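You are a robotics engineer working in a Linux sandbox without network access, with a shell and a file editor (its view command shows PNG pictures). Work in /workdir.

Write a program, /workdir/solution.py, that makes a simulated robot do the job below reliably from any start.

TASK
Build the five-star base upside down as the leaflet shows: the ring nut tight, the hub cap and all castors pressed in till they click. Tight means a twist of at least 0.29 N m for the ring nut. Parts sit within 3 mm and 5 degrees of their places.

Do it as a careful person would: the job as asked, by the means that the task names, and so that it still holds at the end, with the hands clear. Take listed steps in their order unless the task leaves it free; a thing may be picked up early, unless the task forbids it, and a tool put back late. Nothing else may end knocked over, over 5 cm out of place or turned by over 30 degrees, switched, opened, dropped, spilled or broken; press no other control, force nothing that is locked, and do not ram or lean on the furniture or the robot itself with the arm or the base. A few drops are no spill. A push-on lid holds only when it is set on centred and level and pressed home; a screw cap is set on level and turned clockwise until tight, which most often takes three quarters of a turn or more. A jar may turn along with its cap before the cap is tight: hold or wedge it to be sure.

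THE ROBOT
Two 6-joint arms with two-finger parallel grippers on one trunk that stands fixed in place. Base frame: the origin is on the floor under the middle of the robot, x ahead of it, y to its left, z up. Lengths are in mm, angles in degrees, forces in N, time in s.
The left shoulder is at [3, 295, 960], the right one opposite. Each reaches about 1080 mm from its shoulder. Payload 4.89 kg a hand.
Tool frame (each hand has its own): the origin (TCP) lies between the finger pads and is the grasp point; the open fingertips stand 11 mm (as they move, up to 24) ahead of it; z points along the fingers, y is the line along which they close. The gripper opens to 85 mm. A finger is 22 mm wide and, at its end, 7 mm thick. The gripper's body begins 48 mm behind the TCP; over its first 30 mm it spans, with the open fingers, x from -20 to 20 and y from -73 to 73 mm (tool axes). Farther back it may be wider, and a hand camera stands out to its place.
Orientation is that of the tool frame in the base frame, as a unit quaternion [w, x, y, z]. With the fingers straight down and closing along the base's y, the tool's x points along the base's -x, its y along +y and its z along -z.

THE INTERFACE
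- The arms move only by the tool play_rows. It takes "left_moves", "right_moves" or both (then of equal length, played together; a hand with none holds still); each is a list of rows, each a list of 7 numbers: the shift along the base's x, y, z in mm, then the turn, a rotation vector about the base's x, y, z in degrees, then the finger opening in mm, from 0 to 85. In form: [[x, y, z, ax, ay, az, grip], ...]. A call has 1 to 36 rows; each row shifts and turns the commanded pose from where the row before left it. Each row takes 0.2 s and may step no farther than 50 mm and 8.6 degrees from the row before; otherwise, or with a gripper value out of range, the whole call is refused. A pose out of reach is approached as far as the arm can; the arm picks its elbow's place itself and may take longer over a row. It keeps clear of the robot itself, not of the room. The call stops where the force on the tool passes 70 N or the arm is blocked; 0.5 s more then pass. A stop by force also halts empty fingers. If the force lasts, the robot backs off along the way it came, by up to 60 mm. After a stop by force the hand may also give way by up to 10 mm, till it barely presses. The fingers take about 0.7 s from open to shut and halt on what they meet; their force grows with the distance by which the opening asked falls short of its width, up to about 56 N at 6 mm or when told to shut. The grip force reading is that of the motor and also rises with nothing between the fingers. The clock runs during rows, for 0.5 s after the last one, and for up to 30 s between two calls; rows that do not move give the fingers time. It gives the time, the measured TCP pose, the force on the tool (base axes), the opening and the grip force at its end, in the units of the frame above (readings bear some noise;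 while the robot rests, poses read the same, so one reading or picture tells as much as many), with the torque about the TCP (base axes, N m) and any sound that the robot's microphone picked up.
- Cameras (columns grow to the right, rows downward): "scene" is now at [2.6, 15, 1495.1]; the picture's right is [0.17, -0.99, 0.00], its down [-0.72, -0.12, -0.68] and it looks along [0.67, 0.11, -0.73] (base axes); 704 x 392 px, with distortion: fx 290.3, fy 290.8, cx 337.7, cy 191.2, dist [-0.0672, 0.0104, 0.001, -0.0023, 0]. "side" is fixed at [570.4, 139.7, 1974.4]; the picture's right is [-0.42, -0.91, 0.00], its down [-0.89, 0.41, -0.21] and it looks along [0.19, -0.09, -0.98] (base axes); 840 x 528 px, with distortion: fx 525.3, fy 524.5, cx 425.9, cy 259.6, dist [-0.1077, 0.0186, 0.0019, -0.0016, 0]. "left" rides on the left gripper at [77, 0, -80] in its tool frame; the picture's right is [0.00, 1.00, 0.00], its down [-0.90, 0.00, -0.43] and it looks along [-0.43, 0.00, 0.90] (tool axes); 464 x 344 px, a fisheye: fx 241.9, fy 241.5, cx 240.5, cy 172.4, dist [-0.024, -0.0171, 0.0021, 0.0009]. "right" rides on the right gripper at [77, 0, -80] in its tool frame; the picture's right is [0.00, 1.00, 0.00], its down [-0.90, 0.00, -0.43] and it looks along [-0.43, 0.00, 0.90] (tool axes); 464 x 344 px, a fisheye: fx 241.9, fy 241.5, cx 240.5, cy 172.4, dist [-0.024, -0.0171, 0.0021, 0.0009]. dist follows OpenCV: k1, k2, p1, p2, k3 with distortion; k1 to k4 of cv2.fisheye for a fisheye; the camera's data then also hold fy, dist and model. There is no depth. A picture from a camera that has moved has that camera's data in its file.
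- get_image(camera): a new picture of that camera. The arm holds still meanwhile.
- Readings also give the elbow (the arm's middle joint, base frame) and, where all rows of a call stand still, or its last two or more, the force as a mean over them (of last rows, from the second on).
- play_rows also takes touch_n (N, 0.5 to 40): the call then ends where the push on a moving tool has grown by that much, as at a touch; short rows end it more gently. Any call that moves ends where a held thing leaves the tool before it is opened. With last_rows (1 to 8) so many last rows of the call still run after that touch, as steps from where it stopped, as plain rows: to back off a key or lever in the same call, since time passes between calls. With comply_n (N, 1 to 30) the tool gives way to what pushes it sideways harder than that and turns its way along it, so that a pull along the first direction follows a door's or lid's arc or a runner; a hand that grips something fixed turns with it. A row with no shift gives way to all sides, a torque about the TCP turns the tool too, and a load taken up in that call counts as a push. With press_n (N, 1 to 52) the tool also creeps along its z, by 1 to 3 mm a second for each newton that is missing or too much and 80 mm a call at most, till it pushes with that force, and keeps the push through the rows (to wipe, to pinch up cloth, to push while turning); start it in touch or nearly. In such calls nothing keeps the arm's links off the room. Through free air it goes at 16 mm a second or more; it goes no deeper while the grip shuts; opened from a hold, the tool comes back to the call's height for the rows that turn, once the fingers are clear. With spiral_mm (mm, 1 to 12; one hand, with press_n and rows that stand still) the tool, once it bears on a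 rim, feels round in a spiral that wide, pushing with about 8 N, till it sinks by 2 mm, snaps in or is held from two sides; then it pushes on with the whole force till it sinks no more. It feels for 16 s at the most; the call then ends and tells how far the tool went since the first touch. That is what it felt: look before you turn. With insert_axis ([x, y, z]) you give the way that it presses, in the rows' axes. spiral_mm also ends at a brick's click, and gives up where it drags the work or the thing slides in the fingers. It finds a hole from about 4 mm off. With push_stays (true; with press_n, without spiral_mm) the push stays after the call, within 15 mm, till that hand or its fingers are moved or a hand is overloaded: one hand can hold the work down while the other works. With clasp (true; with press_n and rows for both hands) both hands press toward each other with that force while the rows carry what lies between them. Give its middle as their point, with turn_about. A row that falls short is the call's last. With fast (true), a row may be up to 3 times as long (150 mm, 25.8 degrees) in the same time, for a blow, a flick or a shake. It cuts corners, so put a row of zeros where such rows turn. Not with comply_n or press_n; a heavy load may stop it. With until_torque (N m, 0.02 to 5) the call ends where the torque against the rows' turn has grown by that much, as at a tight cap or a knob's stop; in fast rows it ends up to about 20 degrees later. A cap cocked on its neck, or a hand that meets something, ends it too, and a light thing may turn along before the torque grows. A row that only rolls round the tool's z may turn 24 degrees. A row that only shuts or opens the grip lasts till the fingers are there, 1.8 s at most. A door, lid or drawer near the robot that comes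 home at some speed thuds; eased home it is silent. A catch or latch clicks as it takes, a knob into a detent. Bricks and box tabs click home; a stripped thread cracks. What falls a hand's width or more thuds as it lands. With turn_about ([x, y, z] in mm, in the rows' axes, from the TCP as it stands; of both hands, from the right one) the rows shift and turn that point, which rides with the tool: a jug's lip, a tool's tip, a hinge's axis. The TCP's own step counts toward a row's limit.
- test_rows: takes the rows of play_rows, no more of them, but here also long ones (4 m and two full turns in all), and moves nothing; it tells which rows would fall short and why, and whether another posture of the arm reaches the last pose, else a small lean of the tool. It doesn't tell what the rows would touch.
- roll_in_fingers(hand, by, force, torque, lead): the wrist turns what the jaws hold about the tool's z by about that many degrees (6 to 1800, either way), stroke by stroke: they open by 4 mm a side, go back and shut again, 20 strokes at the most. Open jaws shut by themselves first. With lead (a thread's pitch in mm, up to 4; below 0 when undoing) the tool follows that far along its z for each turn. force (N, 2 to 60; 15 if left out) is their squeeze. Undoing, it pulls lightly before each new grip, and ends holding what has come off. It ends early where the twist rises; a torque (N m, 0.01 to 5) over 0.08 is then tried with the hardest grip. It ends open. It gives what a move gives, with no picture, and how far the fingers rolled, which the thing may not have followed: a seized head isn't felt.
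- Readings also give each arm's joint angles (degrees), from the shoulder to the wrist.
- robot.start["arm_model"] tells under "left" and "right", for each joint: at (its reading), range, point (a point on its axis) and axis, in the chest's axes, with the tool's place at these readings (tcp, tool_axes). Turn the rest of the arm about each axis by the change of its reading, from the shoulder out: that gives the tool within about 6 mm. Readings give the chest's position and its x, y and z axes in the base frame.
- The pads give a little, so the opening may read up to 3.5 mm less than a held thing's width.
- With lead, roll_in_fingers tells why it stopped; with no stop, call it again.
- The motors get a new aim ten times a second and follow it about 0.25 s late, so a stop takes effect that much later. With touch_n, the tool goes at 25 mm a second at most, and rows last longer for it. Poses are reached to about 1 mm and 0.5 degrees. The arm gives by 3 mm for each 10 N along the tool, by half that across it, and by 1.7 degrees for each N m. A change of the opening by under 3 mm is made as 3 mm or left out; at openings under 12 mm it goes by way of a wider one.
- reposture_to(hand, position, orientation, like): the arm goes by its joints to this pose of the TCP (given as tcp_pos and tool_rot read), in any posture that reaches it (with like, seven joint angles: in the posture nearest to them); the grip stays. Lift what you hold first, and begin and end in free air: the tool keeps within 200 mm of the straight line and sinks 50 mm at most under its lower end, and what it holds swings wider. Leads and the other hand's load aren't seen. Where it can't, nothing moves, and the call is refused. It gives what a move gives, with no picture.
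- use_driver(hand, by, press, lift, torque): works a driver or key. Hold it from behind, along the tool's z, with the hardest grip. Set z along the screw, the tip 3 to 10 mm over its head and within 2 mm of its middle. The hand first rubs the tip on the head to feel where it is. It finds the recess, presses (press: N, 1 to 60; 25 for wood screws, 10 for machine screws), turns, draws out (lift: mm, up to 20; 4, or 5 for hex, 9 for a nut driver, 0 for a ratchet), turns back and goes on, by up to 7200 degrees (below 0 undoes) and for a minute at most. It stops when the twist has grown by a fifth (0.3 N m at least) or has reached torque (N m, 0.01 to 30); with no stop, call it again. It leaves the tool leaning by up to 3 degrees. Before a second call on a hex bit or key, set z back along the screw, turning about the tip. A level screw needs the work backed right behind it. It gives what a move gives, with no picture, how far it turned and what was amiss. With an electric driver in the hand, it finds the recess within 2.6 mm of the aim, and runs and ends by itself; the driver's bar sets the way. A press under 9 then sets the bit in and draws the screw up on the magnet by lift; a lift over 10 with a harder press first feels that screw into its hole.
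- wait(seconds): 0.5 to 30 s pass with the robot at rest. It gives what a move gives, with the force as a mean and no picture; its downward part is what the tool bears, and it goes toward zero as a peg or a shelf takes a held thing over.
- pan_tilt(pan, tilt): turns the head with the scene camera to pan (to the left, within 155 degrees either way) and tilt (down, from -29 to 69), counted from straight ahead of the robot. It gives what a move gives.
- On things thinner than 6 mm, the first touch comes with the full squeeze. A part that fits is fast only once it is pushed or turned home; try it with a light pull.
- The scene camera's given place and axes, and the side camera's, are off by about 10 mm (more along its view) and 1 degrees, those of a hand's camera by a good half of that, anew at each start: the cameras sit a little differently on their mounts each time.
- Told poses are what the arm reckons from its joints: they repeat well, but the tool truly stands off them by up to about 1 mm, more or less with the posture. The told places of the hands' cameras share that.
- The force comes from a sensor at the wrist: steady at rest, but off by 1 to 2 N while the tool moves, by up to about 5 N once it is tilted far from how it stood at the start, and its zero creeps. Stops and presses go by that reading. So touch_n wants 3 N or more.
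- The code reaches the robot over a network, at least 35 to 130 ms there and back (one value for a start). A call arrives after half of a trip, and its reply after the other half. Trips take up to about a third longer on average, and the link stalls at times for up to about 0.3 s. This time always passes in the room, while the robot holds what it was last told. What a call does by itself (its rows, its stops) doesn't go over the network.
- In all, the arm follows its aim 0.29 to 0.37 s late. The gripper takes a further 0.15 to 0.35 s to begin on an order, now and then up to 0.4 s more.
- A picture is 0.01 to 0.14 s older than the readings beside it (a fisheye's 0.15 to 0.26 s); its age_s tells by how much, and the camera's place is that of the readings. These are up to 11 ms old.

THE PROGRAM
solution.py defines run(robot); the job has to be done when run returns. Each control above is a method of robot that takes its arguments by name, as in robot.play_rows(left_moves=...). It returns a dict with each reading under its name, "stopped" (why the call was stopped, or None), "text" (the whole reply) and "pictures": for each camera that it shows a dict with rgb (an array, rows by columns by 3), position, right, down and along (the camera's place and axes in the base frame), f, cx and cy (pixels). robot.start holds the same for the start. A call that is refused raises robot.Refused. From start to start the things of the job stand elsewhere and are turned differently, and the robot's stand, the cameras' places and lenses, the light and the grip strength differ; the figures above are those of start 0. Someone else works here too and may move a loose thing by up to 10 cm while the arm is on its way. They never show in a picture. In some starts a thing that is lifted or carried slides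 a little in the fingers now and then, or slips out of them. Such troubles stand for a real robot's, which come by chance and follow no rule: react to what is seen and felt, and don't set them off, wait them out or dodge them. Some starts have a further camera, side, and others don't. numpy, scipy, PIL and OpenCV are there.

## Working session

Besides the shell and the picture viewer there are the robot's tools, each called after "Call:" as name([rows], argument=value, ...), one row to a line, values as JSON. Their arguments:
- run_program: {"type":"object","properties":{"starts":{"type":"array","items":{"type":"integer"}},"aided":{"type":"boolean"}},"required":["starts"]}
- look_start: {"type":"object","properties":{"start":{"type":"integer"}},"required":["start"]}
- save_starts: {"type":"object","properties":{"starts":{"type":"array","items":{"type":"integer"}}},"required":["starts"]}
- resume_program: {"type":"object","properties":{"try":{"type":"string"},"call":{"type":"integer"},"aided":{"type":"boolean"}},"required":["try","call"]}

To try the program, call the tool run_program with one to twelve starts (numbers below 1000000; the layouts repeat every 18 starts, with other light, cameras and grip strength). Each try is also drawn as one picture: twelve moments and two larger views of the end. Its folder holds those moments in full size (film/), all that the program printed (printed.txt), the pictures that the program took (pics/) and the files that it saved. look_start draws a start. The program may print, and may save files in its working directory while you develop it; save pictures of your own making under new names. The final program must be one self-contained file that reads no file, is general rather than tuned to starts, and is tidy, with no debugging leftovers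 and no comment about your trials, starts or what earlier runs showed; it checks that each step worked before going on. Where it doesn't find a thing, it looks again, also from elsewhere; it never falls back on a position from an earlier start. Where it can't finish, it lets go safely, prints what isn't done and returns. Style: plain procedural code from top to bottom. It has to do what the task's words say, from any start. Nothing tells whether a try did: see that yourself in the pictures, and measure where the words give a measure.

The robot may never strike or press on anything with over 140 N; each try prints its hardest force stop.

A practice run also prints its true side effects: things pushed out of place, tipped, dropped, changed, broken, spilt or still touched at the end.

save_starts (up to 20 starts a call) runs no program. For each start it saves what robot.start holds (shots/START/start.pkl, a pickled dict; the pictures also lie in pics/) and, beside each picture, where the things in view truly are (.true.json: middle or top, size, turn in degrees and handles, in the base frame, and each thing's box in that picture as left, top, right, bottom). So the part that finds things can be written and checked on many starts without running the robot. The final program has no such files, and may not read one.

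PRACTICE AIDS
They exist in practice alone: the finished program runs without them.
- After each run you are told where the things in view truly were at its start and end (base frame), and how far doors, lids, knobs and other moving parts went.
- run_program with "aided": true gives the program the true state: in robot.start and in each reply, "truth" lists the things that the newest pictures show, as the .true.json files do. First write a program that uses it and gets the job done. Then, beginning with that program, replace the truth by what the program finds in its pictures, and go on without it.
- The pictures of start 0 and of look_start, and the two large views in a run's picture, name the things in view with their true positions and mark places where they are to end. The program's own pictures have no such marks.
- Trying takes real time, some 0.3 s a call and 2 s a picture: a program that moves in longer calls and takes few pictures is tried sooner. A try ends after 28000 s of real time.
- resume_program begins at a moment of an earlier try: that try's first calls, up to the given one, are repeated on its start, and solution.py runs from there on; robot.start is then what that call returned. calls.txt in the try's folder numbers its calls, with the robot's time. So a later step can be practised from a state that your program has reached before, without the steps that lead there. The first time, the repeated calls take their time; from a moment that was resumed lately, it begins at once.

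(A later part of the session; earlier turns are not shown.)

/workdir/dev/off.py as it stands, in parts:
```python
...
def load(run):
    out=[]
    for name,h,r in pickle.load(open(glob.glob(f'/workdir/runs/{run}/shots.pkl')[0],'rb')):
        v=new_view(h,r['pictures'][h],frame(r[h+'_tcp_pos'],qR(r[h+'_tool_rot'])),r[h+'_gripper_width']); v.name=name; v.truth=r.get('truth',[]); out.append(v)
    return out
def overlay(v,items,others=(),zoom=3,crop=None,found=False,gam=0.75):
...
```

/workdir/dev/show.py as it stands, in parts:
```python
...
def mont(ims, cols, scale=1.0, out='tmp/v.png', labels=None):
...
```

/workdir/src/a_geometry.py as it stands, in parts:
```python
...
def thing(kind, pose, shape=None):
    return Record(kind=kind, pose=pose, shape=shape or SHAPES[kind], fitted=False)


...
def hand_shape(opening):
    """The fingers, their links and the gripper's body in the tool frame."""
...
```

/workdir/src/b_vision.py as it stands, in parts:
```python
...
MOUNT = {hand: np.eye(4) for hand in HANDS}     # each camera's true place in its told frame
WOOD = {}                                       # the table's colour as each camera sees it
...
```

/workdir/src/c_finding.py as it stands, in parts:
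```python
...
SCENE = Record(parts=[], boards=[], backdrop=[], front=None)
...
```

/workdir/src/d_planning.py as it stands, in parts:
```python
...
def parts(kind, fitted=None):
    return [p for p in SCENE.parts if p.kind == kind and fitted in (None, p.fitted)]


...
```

```bash
cd /workdir; cat src/e_moving.py src/f_keeping.py
```

```text
# ------------------------------------------------------------------------------------ moving

ROBOT = Record(link=None, clicks=0)
ARMS = {hand: Record(pose=None, width=85, opening=85, load=None, hold=None) for hand in HANDS}
PARKS = {"left": frame((560, 640, 1000), DOWN), "right": frame((560, -560, 1000), DOWN)}
STILL = [np.zeros(6)]


def note(reply):
    """Keeps the readings of a reply, and moves what a hand holds along with it."""
    for hand, arm in ARMS.items():
        w, *axis = reply[hand + "_tool_rot"]
        angle = 2 * np.degrees(np.arctan2(length(np.array(axis)), w))
        arm.pose = frame(reply[hand + "_tcp_pos"], turn(unit(np.array(axis)), angle))
        arm.width, arm.force = reply[hand + "_gripper_width"], np.array(reply[hand + "_ft_force"])
        arm.twist = reply[hand + "_moment"][2]
        if arm.load:
            arm.load.pose = arm.pose @ arm.hold
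    heard = [line for line in reply.get("text", "").splitlines() if line.startswith("heard")]
    ROBOT.clicks += any("snap" in line or "click" in line for line in heard)


def rows(hand, start, end, stride, angle=8):
    """Equal rows from one pose to another, with the hand's opening."""
    step = np.r_[end[:3, 3] - start[:3, 3], turn_vector(end[:3, :3] @ start[:3, :3].T)]
    count = int(np.ceil(max(length(step[:3]) / stride, length(step[3:]) / angle) - 0.002))
    return [[*map(float, step / max(count, 1)), float(ARMS[hand].opening)]] * count


def still(hand, count):
    return [[0, 0, 0, 0, 0, 0, float(ARMS[hand].opening)]] * count


def play(hand, moves, **options):
    """Plays rows with one hand; gives why they were stopped, if they were."""
    arm, stopped = ARMS[hand], None
    while moves and not stopped:
        reply = ROBOT.link.play_rows(**{hand + "_moves": moves[:36]}, **options)
        note(reply)
        trace_reply(hand, moves[:36], options, reply)  #DBG
        moves, stopped = moves[36:], reply["stopped"]
    if arm.load and (arm.width < 8 or "left the tool" in (stopped or "")):
        kind, arm.load = arm.load.kind, None
        raise RuntimeError(f"the {kind} slipped out of the fingers")
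    return stopped


def set_fingers(hand, opening):
    ARMS[hand].opening = opening
    play(hand, still(hand, 1))


def bulk(hand, opening):
    """Points on the hand and on its load in the tool frame, now and at another opening."""
    arm = ARMS[hand]
    points = hand_points(round(opening or arm.width), round(arm.width))
    return np.r_[points, apply(arm.hold, skin(arm.load))] if arm.load else points


def lift(hand, height):
    pose = ARMS[hand].pose
    play(hand, rows(hand, pose, shifted(pose, height * Z), 15))


def route(hand, goal, opening):
    """Tool poses from above the hand's pose to above the goal, clear of all that is known."""
    start = ARMS[hand].pose
    shift, bend = (goal - start)[:3, 3], turn_vector(swing(start[:3, 2], goal[:3, 2]))
    roll, last = roll_of(hand, start), roll_of(hand, goal)
    count = int(max(length(shift) / 65, (abs(last - roll) + length(bend)) / 15)) + 1
    way = np.array([tool_at(hand, start[:3, 3] + share * shift, turn(bend, share) @ start[:3, 2],
                            roll + share * (last - roll))
                    for share in np.linspace(0, 1, 2 * count + 1)])
    heights = height_maps(surroundings(ARMS[hand].load), (18, 45))
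    joints = wrist(hand, way[:, :3, 3], way[:, :3, 2]).joints
    level = way[:, 2, 3] + np.maximum(sunk(heights[18], carried(way, bulk(hand, opening))) + 18,
                                      np.maximum(sunk(heights[45], joints - 70 * Z), 0))
    level = np.max([level, np.r_[level[1:], 0], np.r_[0, level[:-1]]], axis=0)
    way[:, 2, 3] = np.minimum(np.maximum.accumulate(level), np.maximum.accumulate(level[::-1])[::-1])
    return [within_reach(hand, pose) for pose in way[::2]]


def within_reach(hand, pose):
    """The pose, drawn towards the shoulder as far as it is beyond the arm's reach."""
    excess = max(wrist(hand, pose[:3, 3], pose[:3, 2]).stretch - 811, 0)
    return shifted(pose, 1.05 * excess * unit((SHOULDERS[hand] - pose[:3, 3]) * (1, 1, 0)))


def travel(hand, goal, opening=None):
    """Takes the hand up, over what is in its way and down to the goal, the other hand parked."""
    arm, other = ARMS[hand], HANDS[hand == "left"]
    if goal is not PARKS[hand] and length((ARMS[other].pose - PARKS[other])[:3, 3]) > 30:
        travel(other, PARKS[other])
    goal = within_reach(hand, goal)
    way = route(hand, goal, opening)
    moves = rows(hand, arm.pose, way[0], 20 if arm.load else 40) + still(hand, 1)
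    arm.opening = opening or arm.opening
    for start, end in zip(way, way[1:]):
        moves += rows(hand, start, end, 80, 20)
    moves += still(hand, 1) + rows(hand, way[-1], goal, 30) + still(hand, 1)
    if play(hand, moves, fast=True) or length((arm.pose - goal)[:3, 3]) > 12:
        raise RuntimeError(f"the {hand} hand was held up on its way")
    if abs(arm.width - arm.opening) > 2 and not arm.load:
        set_fingers(hand, arm.opening)


def feel_down(hand, goal, beyond=0, stride=5):
    """Lowers the hand to the goal and so far beyond, or till it touches; gives the height left."""
    arm = ARMS[hand]
    above = shifted(goal, (arm.pose - goal)[2, 3] * Z)
    play(hand, rows(hand, arm.pose, above, 5, 2)
         + rows(hand, above, shifted(goal, -beyond * Z), stride), touch_n=5)
    return (arm.pose - goal)[2, 3]


def look(hand):
    arm = ARMS[hand]
    view = new_view(hand, ROBOT.link.get_image(camera=hand)["pictures"][hand], arm.pose, arm.width)
    trace_view(view)  #DBG
    return view


def look_at(hand, point, like, distance):
    """A view of the point, in a list that is empty if the hand can't take one."""
    pose = viewpoint(hand, point, like, distance)
    if pose is None:
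        return []
    travel(hand, pose, None if ARMS[hand].load else 85)
    return [look(hand)]
# ---------------------------------------------------------------------- keeping track of things

LOOKOUTS = {"left": [(745, 330), (935, 330), (935, 650), (745, 650)],
            "right": [(745, -330), (935, -330), (925, -50), (745, -50)]}


def survey(tour):
    """Views of the whole table by the empty hands, from other places on each tour."""
    views, (ahead, aside, yaw) = [], ((0, 0, 0), (-20, 150, 30), (-110, -60, -45))[tour % 3]
    for hand in HANDS:
        side = np.sign(SHOULDERS[hand][1])
        for x, y in LOOKOUTS[hand] if not ARMS[hand].load else []:
            views += look_at(hand, np.array([x + ahead, y + side * aside, TOP]),
                             turn(Z, side * yaw) @ DOWN, 330)
    return views


def calibrate(hand, hub):
    """Looks at the hub from four sides, to learn where it is and how the camera sits."""
    spot, views = middle(hub), []
    outward = heading(spot - SHOULDERS[hand])
    for yaw, lean in ((0, 30), (-75, 20), (0, 10), (75, 20)):
        views += look_at(hand, spot, turn(Z, outward + yaw) @ turn(Y, -lean) @ DOWN, 210)
    MOUNT[hand], slack = np.eye(4), (10, 10, 0.1, 0.2, 0.2, 5)
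    fit([hub], views, [], slack, reaches=(14, 10, 6, 4), calibrate=hand)
    rivals = [resting("hub", 0, yaw, middle(hub)) for yaw in range(0, 72, 6)]
    hub.pose = max(rivals, key=lambda rival: fit([rival], views, [], FLAT, reaches=(4, 2))).pose
    score = fit([hub], views, [], slack, reaches=(4, 3, 2, 2), calibrate=hand)
    trace("calibrated", hand, len(views), round(score, 2), say(hub), MOUNT[hand][:3, 3], turn_vector(MOUNT[hand][:3, :3]))  #DBG
    return len(views) > 2 and score > 0.55


def get_bearings():
    """Learns the table, the boards and the cameras; gives the views that it took, or none."""
    for tour in range(3):
        views = survey(tour)
        learn_wood(views)
        find_furniture(views)
        spots = [guess.spot for guess in guesses("hub", views, [], (780, 140), (370, 800))]
        spots = [spot for spot in spots if ground(spot) == TOP] or spots
        SCENE.parts = [resting("hub", 0, 0, spot) for spot in spots[:1]]
        if SCENE.parts and all(calibrate(hand, SCENE.parts[0]) for hand in HANDS[::-1]):
            find_furniture(views)
            return views
        MOUNT.update({hand: np.eye(4) for hand in HANDS})
    return []


def in_hand(item):
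    return any(item is arm.load for arm in ARMS.values())


def on_table(*without):
    return [p for p in SCENE.parts if not in_hand(p) and not any(p is item for item in without)]


def base():
    """The hub, then all that is fitted to it."""
    return parts("hub", True) + [p for p in SCENE.parts if p.fitted and p.kind != "hub"]


def follow_base(views, others):
    """Follows small shifts of the base; tells whether it is seen where it should be."""
    fitted, before = base(), [item.pose for item in base()]
    score = fit(fitted, views, others, FLAT, reaches=(8, 4, 2))
    trace("base", round(score, 2), change(before[0], fitted[0].pose))  #DBG
    if score < 0.4:
        for item, pose in zip(fitted, before):
            item.pose = pose
    return score >= 0.4


def find_base(views):
    """Finds the base after it was moved, by its legs or, without any, by its hub."""
    fitted = base()
    marks, loose = parts("leg", True) or fitted, on_table(*fitted)
    views, best = best_views(views, fitted[0], 4), (0.35, fitted)
    for seen, known in product(search(marks[0].kind, views, loose, len(marks),
                                      middle(fitted[0]), 420), marks):
        rival = [thing(p.kind, seen.pose @ inverse(known.pose) @ p.pose) for p in fitted]
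        if length(middle(rival[0]) - middle(fitted[0])) < 160:
            score = fit(rival, views[:2], loose + rival, FLAT, reaches=(4, 2))
            best = max(best, (score, rival), key=first)
    for item, found in zip(fitted, best[1]):
        item.pose = found.pose
    trace("base sought", round(best[0], 2), say(fitted[0]))  #DBG


def sits_right(item, goal):
    """Whether a part lies well within the tolerance of a goal pose."""
    if item.kind == "leg":
        return length(corners(item) - apply(goal, item.shape.corners)).max() < 4.5
    point = STEM * (item.kind == "castor")
    return (length(apply(item.pose, point) - apply(goal, point)) < 2.5
            and angle_between(item.pose[:3, 2], goal[:3, 2]) < 6)


def take_stock(kind, views=()):
    """Checks the parts that are known and looks for the others, till none of a kind is missing."""
    for tour in range(3):
        views = [*views, *survey(tour)] if tour or not views else views
        if base() and not follow_base(best_views(views, base()[0], 3), on_table()):
            find_base(views)
        for item in on_table(*base()) if not tour else []:
            merit, seen = recognise([item], views, on_table(item), 10)
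            item.pose = seen.pose
            if merit < 0.3:
                SCENE.parts = [p for p in SCENE.parts if p is not item]
        for name, count in COUNTS.items():
            if len(parts(name)) < count:
                SCENE.parts += search(name, views, on_table(), count - len(parts(name)))
        trace("stock", tour, {name: len(parts(name)) for name in COUNTS})  #DBG
        if all(len(parts(name)) == COUNTS[name] for name in COUNTS if kind in (name, None)):
            return


def inspect(hand, item, like):
    """Looks closely at a loose part from two sides, and round about if it isn't there."""
    spot, others = middle(item), on_table(item)
    aside = turn(Z, -50 * np.sign(roll_of(hand, frame(spot, like)) + 0.1)) @ like
    views = look_at(hand, spot, aside, 175) + look_at(hand, spot, like, 165)
    merit, seen = recognise([item], views, others, 16) if views else (0, item)
    trace("inspect", round(merit, 2), say(seen), change(item.pose, seen.pose))  #DBG
    if merit < 0.35:
        views = look_at(hand, spot, aside, 300) + look_at(hand, spot, like, 300)
        found = search(item.kind, views, others, 1, spot, 150 + item.shape.radius) if views else []
        if not found:
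            raise RuntimeError(f"the {item.kind} isn't where it was")
        seen = found[0]
        trace("found again", say(seen))  #DBG
    item.pose = seen.pose
    return merit >= 0.35
```

```bash
cd /workdir; cat src/g_building.py src/z_debug.py
```

```text
# ---------------------------------------------------------------------------------- building

# How deep each part goes into its place, and how far the hand stands back to see that place.
FITS = {"leg": (14.6, 0), "plate": (43.5, 75), "nut": (19.3, 45), "cap": (10.5, 35),
        "bush": (20, 10), "castor": (22.1, 0)}
DOWNWARD = [0, 0, -1]


def pick(choice):
    """Takes hold of a part as chosen."""
    hand, arm, grip = choice.hand, ARMS[choice.hand], choice.grip
    tool = choice.pose @ grip.pose
    points = apply(tool, hand_points(grip.opening, grip.opening))
    travel(hand, shifted(tool, (sunk(height_maps(surroundings(), (9,))[9], points) + 6) * Z),
           grip.opening)
    if feel_down(hand, tool) > 3:
        raise RuntimeError(f"the fingers met something above the {choice.item.kind}")
    arm.wide = grip.opening
    set_fingers(hand, 0)
    if not -6 < arm.width - grip.width < 4:
        set_fingers(hand, arm.wide)
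        raise RuntimeError(f"the {choice.item.kind} wasn't between the fingers")
    arm.load, arm.hold = choice.item, inverse(arm.pose) @ choice.pose


def release(hand):
    ARMS[hand].load = None
    set_fingers(hand, ARMS[hand].wide)


def lay_down(hand, target):
    """Sets the hand's load down on the table."""
    tool = target @ inverse(ARMS[hand].hold)
    travel(hand, shifted(tool, 16 * Z))
    feel_down(hand, tool, 6, 4)
    release(hand)


def lay_aside(hand):
    """Sets the hand's load down wherever there is room for it."""
    arm = ARMS[hand]
    poses = free_poses(arm.load).reshape(-1, 4, 4)
    costs = hand_costs(hand, poses @ inverse(arm.hold), hand_points(arm.wide, round(arm.width)) - 3 * Z,
                       height_maps(surroundings(arm.load)))
    if np.isfinite(costs).any():
        lay_down(hand, poses[np.argmin(costs)])
    else:
        feel_down(hand, shifted(arm.pose, (TOP - arm.pose[2, 3]) * Z))
        release(hand)


def check_hold(hand, view):
    """Sees how the load lies in the fingers; it may have slid along them or tipped."""
    arm, axes = ARMS[hand], ARMS[hand].pose[:3, :3]
    item, others = arm.load, on_table()
    best = thing(item.kind, item.pose)
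    score = fit([best], [view], others, (1.5, 0.4, 0.7, 0.7, 1.5, 0.7), axes)
    trace("hold", round(score, 2), change(arm.hold, inverse(arm.pose) @ best.pose))  #DBG
    item.pose, arm.hold = best.pose, inverse(arm.pose) @ best.pose
    return score > 0.3


def push_home(hand, kind, tool):
    """Lowers the load into its place and presses it if it has to click; tells whether it is home."""
    clicks, short = ROBOT.clicks, {"bush": 8, "castor": 6}.get(kind, 3)
    left = feel_down(hand, tool, 3, 3)
    if left > FITS[kind][0] - 5:
        play(hand, still(hand, 3), press_n=10, spiral_mm=4, insert_axis=DOWNWARD)
        left = (ARMS[hand].pose - tool)[2, 3]
    if short < left < FITS[kind][0] - 3:
        play(hand, still(hand, 6), press_n=15, insert_axis=DOWNWARD)
        left = (ARMS[hand].pose - tool)[2, 3]
    trace("left", round(left, 1), (ARMS[hand].pose - tool)[:2, 3])  #DBG
    if kind not in ("cap", "castor") or left > short:
        return left <= short
    for force in (25, 40, 52, 52):
        if ROBOT.clicks == clicks:
            play(hand, still(hand, 5), press_n=force, insert_axis=DOWNWARD)
    return ROBOT.clicks > clicks


def install(hand, target):
    """Puts the hand's load into its place on the base and lets go of it there."""
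    arm, item = ARMS[hand], ARMS[hand].load
    depth, back = FITS[item.kind]
    carrier = min(places(item.kind),
                  key=lambda place: length((place.carrier.pose @ place.seat - target)[:3, 3])).carrier
    seat = inverse(carrier.pose) @ target
    for _ in range(4):
        tool = carrier.pose @ seat @ inverse(arm.hold)
        travel(hand, shifted(tool, (depth + 20) * Z - back * unit(tool[:3, 0] * (1, 1, 0))))
        view = look(hand)
        if not check_hold(hand, view):
            raise RuntimeError(f"the {item.kind} has turned in the fingers")
        if not follow_base([view], SCENE.parts):
            raise RuntimeError("the base isn't where it was")
        before = carrier.pose  #DBG
        stack = [p for p in base() if length((p.pose - carrier.pose)[:2, 3]) < 5]
        score = (  #DBG
        fit(stack, [view], SCENE.parts, np.divide(FLAT, 3), reaches=(3, 2))
        ); trace("carrier", round(score, 2), change(before, carrier.pose))  #DBG
        tool = carrier.pose @ seat @ inverse(arm.hold)
        travel(hand, shifted(tool, (depth + 5) * Z))
        if push_home(hand, item.kind, tool):
            release(hand)
            return confirm(hand, item, carrier, seat)
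        lift(hand, depth + 20)
    raise RuntimeError(f"the {item.kind} didn't go into its place")


def confirm(hand, item, carrier, seat):
    """Looks whether a part that was let go sits in its place, and keeps where that is."""
    item.pose, like = carrier.pose @ seat, ARMS[hand].pose[:3, :3]
    views = look_at(hand, middle(item), like, 165)
    follow_base(views, on_table())
    goal = item.pose = carrier.pose @ seat
    score = fit([item], views, on_table(), (2, 2, 1, 1, 1, 2))
    trace("confirm", round(score, 2), change(goal, item.pose))  #DBG
    if item.kind not in ("cap", "castor") and not (score > 0.35 and sits_right(item, goal)):
        raise RuntimeError(f"the {item.kind} doesn't sit right")
    item.pose, item.fitted = goal, True
    fit([item], views, on_table(), np.divide(FLAT, 3), reaches=(3, 2))


def goals_for(kind):
    if kind == "hub":
        return building_site() @ np.array([frame(rotation=spoke) for spoke in STAR])
    return np.concatenate([goal_poses(kind, place) for place in places(kind)])


def advance(kind):
    """Takes the handiest loose part of a kind to its place, or a step nearer to it."""
    goals = goals_for(kind)
    ways = [(item, plan(item, goals, 2)) for item in parts(kind, False)]
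    if not ways:
        raise RuntimeError(f"no loose {kind} is in sight")
    item, way = min(ways, key=lambda pair: choose(*pair).cost)
    for _ in range(3):
        choice = choose(item, way)
        trace("choice", choice.hand, round(choice.cost, 1), choice.direct, say(item))  #DBG
        if not np.isfinite(choice.cost):
            raise RuntimeError(f"there is no way to take the {kind} to its place")
        if inspect(choice.hand, item, (choice.pose @ choice.grip.pose)[:3, :3]):
            break
    choice = choose(item, way)
    if not np.isfinite(choice.cost):
        raise RuntimeError(f"the {kind} can't be taken as it lies")
    trace("pick", choice.hand, round(choice.cost, 1), choice.direct, [g is choice.grip for g in GRIPS[kind]].index(True))  #DBG
    pick(choice)
    if choice.direct and kind != "hub":
        install(choice.hand, choice.target)
    else:
        lay_down(choice.hand, choice.target)
    if choice.direct and kind == "hub":
        inspect(choice.hand, item, ARMS[choice.hand].pose[:3, :3])
        item.fitted = length((item.pose - choice.target)[:3, 3]) < 12


def turn_nut(hand, degrees, step, **options):
    """Rolls the hand clockwise about its own axis; gives why it stopped, if it did."""
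    row = [*map(float, step * ARMS[hand].pose[:3, 2]), float(ARMS[hand].opening)]
    return play(hand, [[0, 0, 0, *row]] * int(degrees / abs(step)), **options)


def tighten():
    """Screws the ring nut down stroke by stroke; gives the twist that it bears in the end."""
    nut = parts("nut")[0]
    place = np.array([*nut.pose[:2, 3], TOP + 50.5 + fingertip(55)])
    hand = min(HANDS, key=lambda side: wrist(side, place, -Z).stretch)
    arm, turned_by, twist = ARMS[hand], 0, 0
    start = tool_at(hand, place, -Z, 156)
    travel(hand, shifted(start, 30 * Z), 70)
    arm.wide = 70
    if feel_down(hand, start) > 3:
        raise RuntimeError("the fingers met something above the nut")
    for _ in range(8):
        slack = arm.twist
        set_fingers(hand, 0)
        if abs(arm.width - 55) > 4:
            raise RuntimeError("the nut wasn't between the fingers")
        roll = roll_of(hand, arm.pose)
        snug = turn_nut(hand, 312, 24 if turned_by < 600 else 8.6, press_n=8, until_torque=0.18)
        turned_by += roll - roll_of(hand, arm.pose)
        trace("stroke", round(turned_by), snug)  #DBG
        while snug and roll_of(hand, arm.pose) > -165 and twist < 0.42 and turned_by < 1500:
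            turn_nut(hand, 3, 1, press_n=20)
            play(hand, still(hand, 3), press_n=20)
            twist, turned_by = abs(arm.twist - slack), turned_by + 3
        release(hand)
        if twist >= 0.42:
            break
        turn_nut(hand, 156 - roll_of(hand, arm.pose), -24)
        play(hand, rows(hand, arm.pose, start, 10))
    nut.pose = shifted(nut.pose, -6.4 * Z)
    return twist


def recover(kind):
    """Frees the hands after a mishap and looks the table over."""
    for hand, arm in ARMS.items():
        if not arm.load and arm.opening == 0:
            release(hand)
        if arm.pose[2, 3] < TOP + 150:
            lift(hand, 50)
    take_stock(kind)
    for hand, arm in ARMS.items():
        if arm.load:
            lay_aside(hand)


def persist(kind, done, step):
    """Repeats a step till its work is done, recovering from mishaps; tells whether it is."""
    mishaps, troubled = 0, False
    for _ in range(8 + 4 * COUNTS[kind]):
        if done() or mishaps > 3 + COUNTS[kind]:
            break
        try:
            if troubled:
                recover(kind)
            troubled = False
            if not done():
                step()
        except (RuntimeError, ROBOT.link.Refused) as mishap:
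            print(f"Mishap: {mishap}.")
            trace("MISHAP", mishap)  #DBG
            mishaps, troubled = mishaps + 1, True
    return done()


def build():
    """Does the steps of the leaflet in their order; gives the first that isn't done."""
    views = get_bearings()
    if not views:
        return "finding the hub"
    take_stock(None, views)
    twists = [0]
    for kind in ("hub", "leg", "plate", "nut", "cap", "bush", "castor"):
        if not persist(kind, lambda: len(parts(kind, True)) == COUNTS[kind], lambda: advance(kind)):
            return f"fitting the {kind}"
        if kind == "nut" and not persist(kind, lambda: twists[-1] > 0.35, lambda: twists.append(tighten())):
            return "tightening the nut"
    return None


def run(robot):
    ROBOT.link = robot
    cv2.setNumThreads(1)
    note(robot.start)
    undone = build()
    for hand, arm in ARMS.items():
        if arm.load:
            lay_aside(hand)
        travel(hand, PARKS[hand], 85)
    print(f"Not done: {undone} and the steps after it." if undone else "The base is built.")
import pickle, time, traceback
np.set_printoptions(suppress=True, precision=1, linewidth=200)
DEBUG = Record(log=None, views=[], t=0)
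def trace(*words):
    if DEBUG.log is None: DEBUG.log = open("log.txt", "w")
    print("%6.1f" % DEBUG.t, *words, file=DEBUG.log, flush=True)
def say(it): return '%s %s z%s yaw %.1f' % (it.kind, middle(it).round(1), np.array2string(it.pose[:3, 2], precision=2), heading(it.pose[:3, 0]))
def change(a, b): return 'moved %s %s' % ((b - a)[:3, 3], turn_vector(b[:3, :3] @ a[:3, :3].T))
def trace_reply(hand, moves, options, reply):
    DEBUG.t = reply["t"]; arm = ARMS[hand]
    extra = [l for l in reply["text"].split("\n") if not l.startswith(("left_", "right_", "chest", "head", "t:", "stopped", "left joints", "right joints", "truth"))]
    trace("   .", hand[0], len(moves), *["%s=%s" % (k[:6], v) for k, v in options.items() if k not in ("insert_axis", "fast")], arm.pose[:3, 3], "lean %.0f roll %.0f" % (angle_between(arm.pose[:3, 2], -Z), roll_of(hand, arm.pose)),
          "F", arm.force, "Mz", arm.twist, "w", arm.width, (reply["stopped"] or "").split("): ")[-1][:40], " | ".join(extra)[:150])
def trace_view(view):
    record = dict(vars(view), maps=None, rgb=cv2.imencode(".png", view.rgb)[1], gripper=(view.gripper.pose, ARMS[view.hand].width), mount=dict(MOUNT), wood=dict(WOOD),
                  parts=[(p.kind, p.pose, p.fitted, in_hand(p)) for p in SCENE.parts], boards=[(b.kind, b.pose) for b in SCENE.boards])
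    with open("views.pkl", "ab") as f: pickle.dump(record, f)
    DEBUG.views.append(0); trace("   view", len(DEBUG.views) - 1, view.hand)
plain_run = run
def run(robot):
    try: plain_run(robot)
    except Exception:
        trace(traceback.format_exc()); print(traceback.format_exc()[-600:])
    for p in SCENE.parts: trace("end", p.fitted, say(p))
    print("t", DEBUG.t)
```

```bash
cd /workdir; ls runs/ runs/010_start13 runs/010_start13/film; cat dev/off.py; grep -v '   \. \|   view' runs/010_start13/log.txt | cut -c1-200 | head -150
```

```text
runs/:
002_start1
003_start0
004_start0
005_start0
006_start0
007_start0
007_start1
007_start10
007_start11
007_start2
007_start3
007_start4
007_start5
007_start6
007_start7
007_start8
007_start9
008_start0
009_start0
010_start12
010_start13
010_start14
010_start15

runs/010_start13:
calls.txt
film
film.png
log.txt
pics
printed.txt
solution.py
views.pkl

runs/010_start13/film:
00_0s.png
01_28s.png
02_78s.png
03_103s.png
04_136s.png
05_174s.png
06_257s.png
07_325s.png
08_404s.png
09_498s.png
10_684s.png
11_785s.png
import os; os.environ["OMP_NUM_THREADS"]=os.environ["OPENBLAS_NUM_THREADS"]="1"
import glob,pickle,sys,time,cv2; cv2.setNumThreads(1)
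for f in sorted(glob.glob('/workdir/src/[a-y]_*.py')): exec(compile(open(f).read(),f,'exec'))
sys.path.insert(0,'/workdir/dev')
from show import mont
from scipy.spatial.transform import Rotation as Rot
np.set_printoptions(suppress=True,linewidth=200,precision=2)
def qR(q): return Rot.from_quat([q[1],q[2],q[3],q[0]]).as_matrix()
def load(run):
    out=[]
    for name,h,r in pickle.load(open(glob.glob(f'/workdir/runs/{run}/shots.pkl')[0],'rb')):
        v=new_view(h,r['pictures'][h],frame(r[h+'_tcp_pos'],qR(r[h+'_tool_rot'])),r[h+'_gripper_width']); v.name=name; v.truth=r.get('truth',[]); out.append(v)
    return out
def overlay(v,items,others=(),zoom=3,crop=None,found=False,gam=0.75):
    im=cv2.resize((255*(v.rgb/255.)**gam).astype(np.uint8),None,fx=zoom,fy=zoom,interpolation=cv2.INTER_CUBIC)
    for it in items:
        l=outline(v,it,list(others) or items)
        if not len(l.points): continue
        for p,w in zip(project(v,apply(it.pose,l.points)),l.weight):
            cv2.circle(im,tuple(int(x) for x in np.round((p+0.5)*zoom-0.5)),1,(255,0,0) if w==1 else (0,255,0),-1)
    if crop:
        c=(project(v,middle(items[0]))*zoom).astype(int); im=cv2.getRectSubPix(im,(crop,crop),(float(c[0]),float(c[1])))
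    return im
def mountvec(h): return np.r_[MOUNT[h][:3,3],turn_vector(MOUNT[h][:3,:3])]
def say(it): return '%s %s z%s yaw %.1f'%(it.kind,middle(it).round(1),it.pose[:3,2].round(2),heading(it.pose[:3,0]))
def truehub(V): 
    t=[t for v in V for t in v.truth if 'hub' in t['name']][0]; return thing('hub',frame([*t['centre'][:2],740],turn(Z,t['yaw']+90)))
def usecal(s):
    c=pickle.load(open('/workdir/tmp/cal.pkl','rb'))[s]; MOUNT.update(c[0]); WOOD.update(c[1])

import json
def truths(s):
    T={}
    for f in glob.glob(f'/workdir/shots/{s}/pics/*.true.json'):
        d=json.load(open(f))
        for t in (d if isinstance(d,list) else d['things']): T[(t['name'],tuple(t['centre']))]=t
    return list(T.values())
def boxcentre(it):
    c=apply(it.pose,it.shape.corners); return (c.min(0)+c.max(0))/2
  37.0 calibrated right 4 0.82 hub [869.5 141.3 776.7] z[0. 0. 1.] yaw 69.5 [ 1.5 -4.6  5.4] [0.2 0.1 0.3]
  54.3 calibrated left 4 0.88 hub [869.5 141.7 776.7] z[-0.  0.  1.] yaw 69.6 [ 4.1 -3.1  9.3] [0.2 0.1 0.7]
  54.3 stock 0 {'hub': 1, 'plate': 1, 'leg': 5, 'castor': 5, 'nut': 1, 'bush': 5, 'cap': 1}
  54.3 choice left 0.0 True hub [869.1 141.6 776.7] z[0. 0. 1.] yaw 69.8
  75.2 inspect 0.83 hub [869.6 141.9 776.7] z[-0.  0.  1.] yaw 69.6 moved [ 0.5  0.3 -0. ] [ 0.  -0.  -0.2]
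  75.2 pick left 0.0 True 90
  93.4 inspect 0.84 hub [766.2 174.3 776.7] z[-0.  0.  1.] yaw 79.8 moved [-0.1  0.3 -0. ] [ 0.1 -0.  -0.2]
  93.4 choice left 0.0 True leg [738.8 481.7 763.9] z[ 0. -0.  1.] yaw -0.2
  99.8 inspect 0.86 leg [738.8 481.7 763.9] z[ 0. -0.  1.] yaw -0.3 moved [0.  0.1 0. ] [ 0.   0.  -0.1]
  99.8 pick left 0.0 True 0
 110.0 hold 0.89 moved [-0.4  0.4  0.2] [0.1 0.2 0.1]
 110.0 base 0.77 moved [0.2 0.6 0. ] [-0.   0.   0.1]
 110.0 carrier 0.77 moved [0. 0. 0.] [-0.  0. -0.]
 115.7 left -0.3 [-0.2 -0.1]
 119.6 base 0.92 moved [ 0. -0.  0.] [ 0.  -0.  -0.1]
 119.6 confirm 0.91 moved [-0.7 -0.1 -0.4] [-0.1  0.2  0.4]
 119.6 choice left 0.1 True leg [738.4 543.6 763.9] z[0. 0. 1.] yaw -0.2
 125.9 inspect 0.85 leg [738.9 543.6 763.9] z[ 0. -0.  1.] yaw -0.3 moved [ 0.4  0.1 -0. ] [ 0.  0. -0.]
 125.9 pick left 0.1 True 0
 136.1 hold 0.91 moved [-0.1 -0.4  0.8] [-0.1  0.  -0.1]
 136.1 base 0.9 moved [ 0.7 -0.8 -0. ] [0.  0.  0.3]
 136.1 carrier 0.79 moved [0.1 0.  0. ] [0.  0.  0.2]
 142.3 left -0.7 [-0.2  0.5]
 146.5 base 0.89 moved [-0.1  0.5  0. ] [ 0.  -0.  -0.1]
 146.5 confirm 0.95 moved [-0.1  0.1 -0.4] [0.  0.1 0.4]
 146.5 choice left 0.3 True leg [738.6 605.6 763.9] z[0. 0. 1.] yaw -0.3
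 153.1 inspect 0.87 leg [738.9 605.8 763.9] z[ 0. -0.  1.] yaw -0.3 moved [ 0.3  0.2 -0. ] [ 0.  0. -0.]
 153.1 pick left 0.3 True 0
 163.6 hold 0.87 moved [-0.3  0.6  0.1] [0.1 0.2 0.3]
 163.6 base 0.8 moved [-0.6  0.1 -0. ] [-0.   0.  -0.1]
 163.6 carrier 0.68 moved [0.1 0.1 0. ] [-0.  -0.   0.1]
 169.6 left -0.3 [ 0.1 -0.1]
 174.1 base 0.96 moved [-0.3 -0.4 -0. ] [0.  0.  0.2]
 174.1 confirm 0.83 moved [-0.1 -0.1 -0.1] [-0.2  0.  -0.2]
 174.1 choice left 0.5 True leg [738.8 667.5 763.9] z[ 0. -0.  1.] yaw -0.2
 180.0 inspect 0.86 leg [738.7 667.8 763.9] z[ 0. -0.  1.] yaw -0.2 moved [-0.   0.3 -0. ] [-0.  0. -0.]
 180.0 pick left 0.5 True 0
 188.9 MISHAP the leg slipped out of the fingers
 214.7 base 0.13 moved [-0.4 -2.7 -0. ] [ 0.  -0.  -0.3]
 214.7 base sought 0.68 hub [767.2 143.6 776.7] z[0. 0. 1.] yaw 4.3
 214.7 stock 0 {'hub': 1, 'plate': 1, 'leg': 5, 'castor': 5, 'nut': 1, 'bush': 5, 'cap': 1}
 214.7 choice left 0.4 True leg [807.4 271.6 754.9] z[-0. -0.  1.] yaw 71.5
 234.2 inspect 0.83 leg [807.8 271.8 754.9] z[0. 0. 1.] yaw 71.5 moved [0.4 0.2 0. ] [-0.  0. -0.]
 234.2 pick left 0.4 True 0
 243.3 hold 0.87 moved [-0.   0.2 -0.2] [0.  0.3 0.1]
 243.3 base 0.68 moved [-0.   1.3 -0. ] [-0.   0.  -1.1]
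 243.3 carrier 0.7 moved [0.2 0.1 0. ] [-0.   0.  -0.4]
 249.2 left -0.5 [0.3 0.2]
 253.3 base 0.86 moved [-0.2  0.   0. ] [0.  0.  0.2]
 253.3 confirm 0.86 moved [ 0.4 -0.2 -0.2] [-0.2  0.  -0.4]
 253.3 choice left 0.9 True leg [739.1 729.6 763.9] z[0. 0. 1.] yaw -0.1
 259.3 inspect 0.87 leg [738.9 729.8 763.9] z[0. 0. 1.] yaw -0.3 moved [-0.2  0.5  0. ] [ 0.   0.  -0.2]
 259.3 pick left 0.9 True 0
 270.6 hold 0.76 moved [ 2.3  0.2 -4.7] [-0.2  4.3  0.3]
 270.6 base 0.45 moved [ 0.5 -0.5 -0. ] [-0.  -0.   0.1]
 270.6 carrier 0.73 moved [-0.   0.2  0. ] [-0. -0. -0.]
 279.8 left 1.3 [ 1.7 -1.4]
 284.0 base 0.37 moved [ 0.1 -0.5 -0. ] [-0.   0.   0.3]
 284.0 confirm 0.95 moved [ 0.4 -0.1  0.2] [-0.1 -0.2  0.3]
 284.0 choice left 1.4 True plate [949.8 686.9 757.9] z[ 0. -0.  1.] yaw -0.3
 291.4 inspect 0.89 plate [950.  687.4 757.9] z[0. 0. 1.] yaw -0.1 moved [ 0.2  0.5 -0. ] [-0.   0.   0.1]
 291.4 pick left 1.4 True 1
 301.4 hold 0.78 moved [-0.1 -0.   0.2] [ 0.1  0.1 -0. ]
 301.4 base 0.72 moved [ 0.4  0.6 -0. ] [0.  0.  0.2]
 301.4 carrier 0.88 moved [-0.5  0.   0. ] [-0. -0. -0.]
 308.6 left 0.3 [ 0.2 -0.1]
 312.3 base 0.66 moved [-0.2 -0.3 -0. ] [-0.   0.  -0.2]
 312.3 confirm 0.83 moved [0.  0.5 0.2] [-0.1 -0.2 -0. ]
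 312.3 choice left 0.6 True nut [949.6 569.7 757.9] z[ 0. -0.  1.] yaw -0.2
 318.6 inspect 0.81 nut [950.4 570.4 756.4] z[-0.  0.  1.] yaw 1.0 moved [ 0.9  0.7 -1.5] [-0.1 -0.2  1.3]
 318.6 pick left 0.6 True 0
 328.3 hold 0.76 moved [0.  0.1 0. ] [-0.1 -0.1 -0. ]
 328.3 base 0.68 moved [ 0.2  0.3 -0. ] [0.  0.  0.2]
 328.3 carrier 0.84 moved [-0.2  0.   0. ] [ 0.  0. -0.]
 333.6 left -1.2 [ 0.3 -0.2]
 336.9 base 0.69 moved [-0.5 -0.3 -0. ] [-0.   0.  -0.3]
 336.9 confirm 0.81 moved [ 0.  -0.  -0.2] [-0.  0.  0.]
 350.1 stroke 312 None
 362.6 stroke 624 None
 379.4 stroke 933 None
 393.3 stroke 1082 stopped in row 18 (left hand): the torque grew by the amount asked; the commanded pose is now the measured one
 398.4 choice left 0.0 True cap [867.3 404.1 750.5] z[ 0. -0.  1.] yaw 0.5
 403.9 inspect 0.8 cap [867.7 404.7 750.5] z[ 0. -0.  1.] yaw 0.9 moved [ 0.4  0.6 -0. ] [-0.   0.   0.4]
 403.9 pick left 0.0 True 0
 413.0 hold 0.78 moved [0.2 0.1 0.2] [ 0.   0.5 -0. ]
 413.0 base 0.67 moved [ 0.1 -0.3 -0. ] [-0.   0.   0.1]
 413.0 carrier 0.78 moved [-0.2 -0.   0. ] [-0. -0.  0.]
 417.7 left 1.8 [-0.3  0.1]
 423.7 MISHAP the left hand was held up on its way
 447.6 base 0.62 moved [ 0.  -0.1 -0. ] [-0.   0.   0.3]
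 447.6 stock 0 {'hub': 1, 'plate': 1, 'leg': 5, 'castor': 5, 'nut': 1, 'bush': 5, 'cap': 0}
 479.4 base 0.59 moved [-0. -0. -0.] [-0.  0.  0.]
 479.4 stock 1 {'hub': 1, 'plate': 1, 'leg': 5, 'castor': 5, 'nut': 1, 'bush': 5, 'cap': 0}
 507.4 base 0.59 moved [-0. -0. -0.] [-0.  0.  0.]
 507.4 stock 2 {'hub': 1, 'plate': 1, 'leg': 5, 'castor': 5, 'nut': 1, 'bush': 5, 'cap': 0}
 507.4 MISHAP no loose cap is in sight
 536.5 base 0.62 moved [ 0.2 -0.1 -0. ] [-0.  0. -0.]
 536.5 stock 0 {'hub': 1, 'plate': 1, 'leg': 5, 'castor': 5, 'nut': 1, 'bush': 5, 'cap': 0}
 568.2 base 0.62 moved [ 0. -0. -0.] [-0.  0.  0.]
 568.2 stock 1 {'hub': 1, 'plate': 1, 'leg': 5, 'castor': 5, 'nut': 1, 'bush': 5, 'cap': 0}
 596.0 base 0.62 moved [-0. -0. -0.] [-0.  0. -0.]
 596.0 stock 2 {'hub': 1, 'plate': 1, 'leg': 5, 'castor': 5, 'nut': 1, 'bush': 5, 'cap': 0}
 596.0 MISHAP no loose cap is in sight
 625.2 base 0.62 moved [-0.   0.3  0. ] [-0. -0.  0.]
 625.2 stock 0 {'hub': 1, 'plate': 1, 'leg': 5, 'castor': 5, 'nut': 1, 'bush': 5, 'cap': 0}
 658.0 base 0.62 moved [-0. -0.  0.] [-0. -0. -0.]
 658.0 stock 1 {'hub': 1, 'plate': 1, 'leg': 5, 'castor': 5, 'nut': 1, 'bush': 5, 'cap': 0}
 686.3 base 0.62 moved [ 0. -0.  0.] [-0. -0. -0.]
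 686.3 stock 2 {'hub': 1, 'plate': 1, 'leg': 5, 'castor': 5, 'nut': 1, 'bush': 5, 'cap': 0}
 686.3 MISHAP no loose cap is in sight
 715.5 base 0.62 moved [ 0.  -0.2 -0. ] [-0.  0. -0.]
 715.5 stock 0 {'hub': 1, 'plate': 1, 'leg': 5, 'castor': 5, 'nut': 1, 'bush': 5, 'cap': 0}
 748.0 base 0.62 moved [-0. -0. -0.] [-0.  0. -0.]
 748.0 stock 1 {'hub': 1, 'plate': 1, 'leg': 5, 'castor': 5, 'nut': 1, 'bush': 5, 'cap': 0}
 776.1 base 0.63 moved [-0. -0. -0.] [-0.  0. -0.]
 776.1 stock 2 {'hub': 1, 'plate': 1, 'leg': 5, 'castor': 5, 'nut': 1, 'bush': 5, 'cap': 0}
 776.1 MISHAP no loose cap is in sight
 784.7 end True hub [767.1 144.8 776.6] z[0. 0. 1.] yaw 3.4
 784.7 end True plate [767.3 145.1 778.6] z[0. 0. 1.] yaw -11.6
 784.7 end True leg [664.8  58.1 755.6] z[0. 0. 1.] yaw -139.9
 784.7 end True leg [901.9 153.1 754.2] z[0. 0. 1.] yaw 3.6
 784.7 end True leg [654.6 216.7 755. ] z[0. 0. 1.] yaw 147.7
 784.7 end True leg [817.4  20.5 755. ] z[0. 0. 1.] yaw -68.0
 784.7 end False castor [ 845.3 -407.7  770.8] z[-0.58 -0.82 -0.02] yaw 144.9
 784.7 end False castor [ 868.3 -262.5  809.3] z[ 0.   -0.01  1.  ] yaw 91.1
 784.7 end False castor [961.4 -77.7 762.1] z[ 0.99 -0.14 -0.04] yaw -98.1
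 784.7 end False castor [ 707.2 -227.2  771.1] z[-0.99 -0.17  0.  ] yaw 99.6
 784.7 end False castor [595.2 -90.5 761.8] z[-0.94  0.35 -0.  ] yaw 69.6
 784.7 end True nut [767.2 144.9 796.3] z[0. 0. 1.] yaw -11.6
 784.7 end False bush [ 620.1 -346.9  753.6] z[-0. -0.  1.] yaw 2.8
 784.7 end False bush [ 669.4 -153.   762.6] z[ 0. -0.  1.] yaw 1.0
 784.7 end False bush [ 733.  -110.2  762.6] z[0. 0. 1.] yaw 0.6
 784.7 end False bush [ 674.  -312.2  762.6] z[-0. -0.  1.] yaw -0.0
 784.7 end False bush [ 813.6 -113.5  762.6] z[-0.  0.  1.] yaw -1.5
 784.7 end True leg [802.7 274.4 754.2] z[0. 0. 1.] yaw 75.1
```

View /workdir/runs/010_start13/film.png

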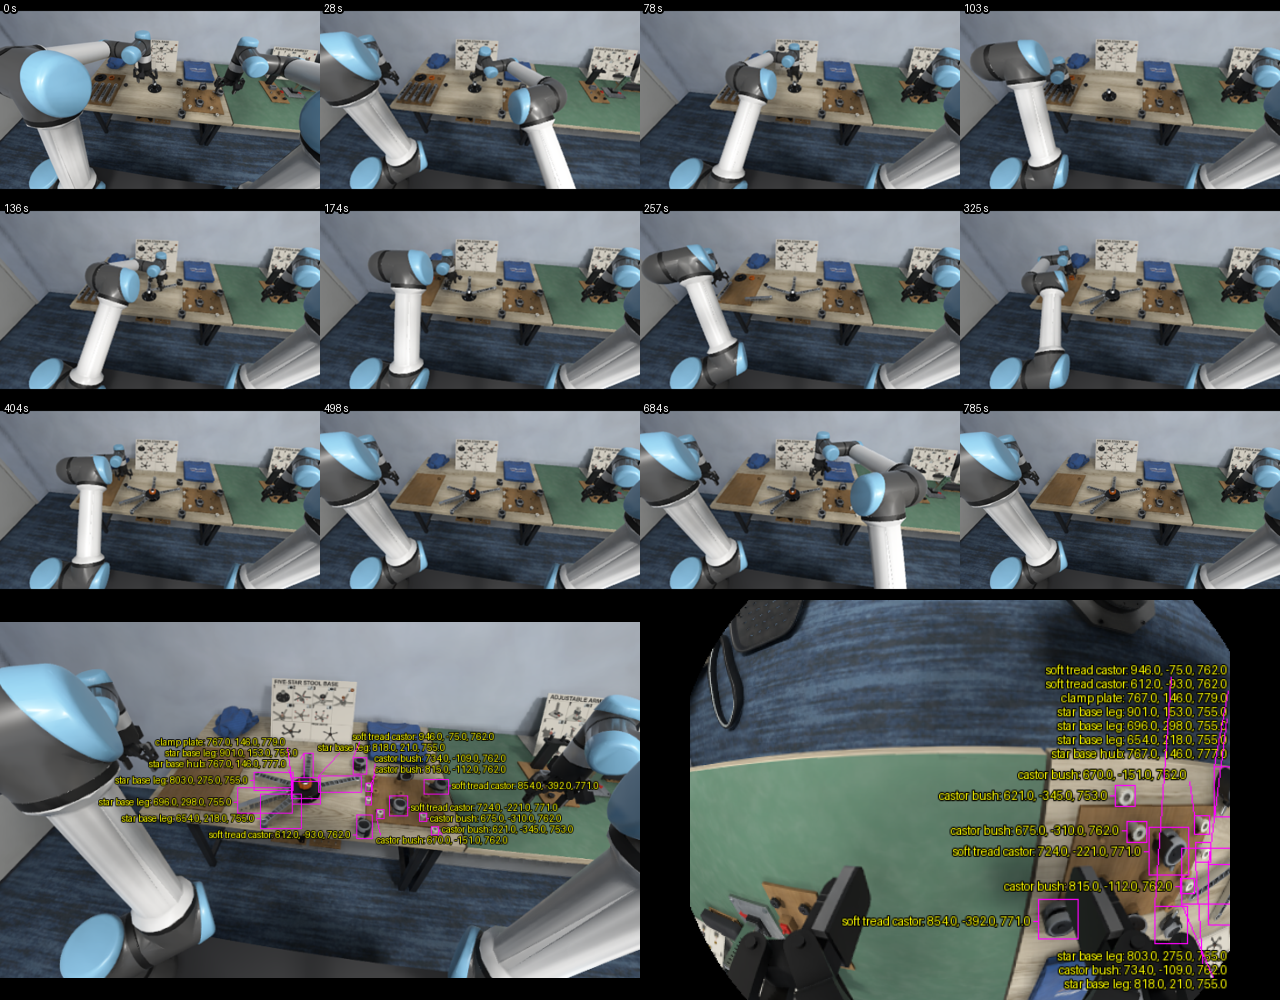

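```bash
cd /workdir; sed -n '/^ 180.0 pick/,/^ 234.2 pick/p' runs/010_start13/log.txt | cut -c1-220; cat dev/show.py
```

```text
 180.0 pick left 0.5 True 0
 182.2    . l 5 [700.2 668.2 808.3] lean 0 roll -33 F [0.5 0.3 0.3] Mz 0.02 w 40.0  
 184.5    . l 7 touch_=5 [701.5 667.4 781.5] lean 0 roll -32 F [0.7 0.8 0.3] Mz 0.02 w 40.0  
 186.3    . l 1 [701.4 667.4 781.6] lean 0 roll -32 F [0.5 0.3 0.5] Mz 0.01 w 29.2  
 188.9    . l 15 [697.6 341.4 820.3] lean 0 roll -84 F [ 0.5  0.3 -0.6] Mz 0.01 w 0.0 the held thing left the tool; the comman 
 188.9 MISHAP the leg slipped out of the fingers
 190.5    . l 1 [697.5 341.7 820.4] lean 0 roll -84 F [ 0.3  0.4 -0.8] Mz 0.01 w 40.0  
 192.2    . l 4 [697.7 341.5 870.2] lean 0 roll -84 F [ 0.8  0.7 -1.1] Mz 0.0 w 40.0  
 195.1    . l 10 [680.4 330.  958.5] lean 0 roll -4 F [ 0.3  0.9 -0.9] Mz -0.01 w 85.2  
 195.1    view 34 left
 197.5    . l 7 [870.  329.9 957.4] lean 0 roll -3 F [ 0.4  0.2 -0.5] Mz 0.01 w 85.2  
 197.5    view 35 left
 200.1    . l 8 [869.4 650.  957.6] lean 0 roll -25 F [ 1.   0.1 -0.9] Mz 0.0 w 85.2  
 200.1    view 36 left
 202.3    . l 6 [680.3 650.1 958.3] lean 0 roll -32 F [ 0.9  0.2 -0.5] Mz 0.0 w 85.2  
 202.3    view 37 left
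 204.6    . l 6 [560.8 639.9 999.8] lean 0 roll -38 F [ 1.   0.4 -0.4] Mz 0.01 w 85.2  
 207.2    . r 9 [ 680.6 -329.5  957.7] lean 0 roll 4 F [-0.2 -0.4 -0.2] Mz 0.02 w 85.2  
 207.2    view 38 right
 209.5    . r 6 [ 869.8 -330.4  957.9] lean 0 roll 3 F [-0.5 -0.6 -0.3] Mz 0.01 w 85.2  
 209.5    view 39 right
 212.3    . r 9 [839.  -59.1 950.7] lean 6 roll -16 F [-0.5 -0.5  0. ] Mz 0.02 w 85.2  
 212.3    view 40 right
 214.7    . r 7 [679.9 -50.4 957.7] lean 0 roll -20 F [ 0.1 -0.4 -0.1] Mz 0.01 w 85.2  
 214.7    view 41 right
 214.7 base 0.13 moved [-0.4 -2.7 -0. ] [ 0.  -0.  -0.3]
 214.7 base sought 0.68 hub [767.2 143.6 776.7] z[0. 0. 1.] yaw 4.3
 214.7 stock 0 {'hub': 1, 'plate': 1, 'leg': 5, 'castor': 5, 'nut': 1, 'bush': 5, 'cap': 1}
 214.7 choice left 0.4 True leg [807.4 271.6 754.9] z[-0. -0.  1.] yaw 71.5
 228.3    . r 13 [ 560.5 -559.8 1000.2] lean 0 roll 31 F [-0.5  0.1 -0.4] Mz 0.01 w 85.2  
 231.5    . l 12 [809.3 272.4 833.2] lean 0 roll 16 F [0.7 0.3 0.1] Mz 0.01 w 85.2  
 231.5    view 42 left
 234.2    . l 8 [808.6 277.5 824.2] lean 0 roll 75 F [ 1.3  0.3 -0.1] Mz 0.01 w 85.2  
 234.2    view 43 left
 234.2 inspect 0.83 leg [807.8 271.8 754.9] z[0. 0. 1.] yaw 71.5 moved [0.4 0.2 0. ] [-0.  0. -0.]
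 234.2 pick left 0.4 True 0
import sys, pickle, numpy as np, cv2, glob
from PIL import Image
def mont(ims, cols, scale=1.0, out='tmp/v.png', labels=None):
    ims=[cv2.resize(i,None,fx=scale,fy=scale,interpolation=cv2.INTER_CUBIC) if scale!=1 else i.copy() for i in ims]
    H=max(i.shape[0] for i in ims); W=max(i.shape[1] for i in ims)
    o=[]
    for k,i in enumerate(ims):
        if i.ndim==2: i=np.dstack([i]*3)
        c=np.zeros((H,W,3),np.uint8); c[:i.shape[0],:i.shape[1]]=np.clip(i,0,255)
        cv2.putText(c,str(labels[k] if labels else k),(4,16),0,0.55,(255,255,0),1,cv2.LINE_AA)
        o.append(c)
    while len(o)%cols: o.append(np.zeros((H,W,3),np.uint8))
    Image.fromarray(np.vstack([np.hstack(o[i:i+cols]) for i in range(0,len(o),cols)])).save(out)
if __name__=='__main__':
    run=sys.argv[1]; cols=int(sys.argv[2]); sc=float(sys.argv[3])
    fs=sorted(glob.glob(f'runs/{run}*/pics/*.png'))
    fs=[f for f in fs if not f.split('/')[-1].startswith('000')]
    if len(sys.argv)>4:
        idx=[int(a) for a in sys.argv[4:]]
        fs=[f for f in fs if int(f.split('/')[-1].split('_')[0]) in idx]
    mont([np.array(Image.open(f).convert('RGB')) for f in fs],cols,sc,labels=[f.split('/')[-1][:-4] for f in fs])
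```

```bash
cd /workdir; cat >> dev/off.py <<'EOF'

def views_of(run):
    out=[]
    with open(f'/workdir/runs/{run}/views.pkl','rb') as f:
        while True:
            try: r=pickle.load(f)
            except EOFError: break
            v=Record(**r); v.rgb=cv2.imdecode(r['rgb'],cv2.IMREAD_COLOR); v.gripper=thing('hand',r['gripper'][0],hand_shape(round(r['gripper'][1]))); out.append(v)
    return out
def restore(v):
    MOUNT.update(v.mount); WOOD.update(v.wood); SCENE.boards=[thing(k,p) for k,p in v.boards]; SCENE.parts=[]
    for k,p,f,h in v.parts:
        it=thing(k,p); it.fitted=f; it.held=h; SCENE.parts.append(it)
def showv(run,idx,cols=3,zoom=1.3,over=True):
    V=views_of(run); ims=[]
    for i in idx:
        restore(V[i]); ims.append(overlay(V[i],SCENE.parts if over and WOOD else [],zoom=zoom))
    mont(ims,cols,labels=idx); return V
EOF
python3 -c "
exec(open('dev/off.py').read())
showv('010_start13',[31,32,33,34,41,42],3,1.4)"
```

```text
(no output)
```

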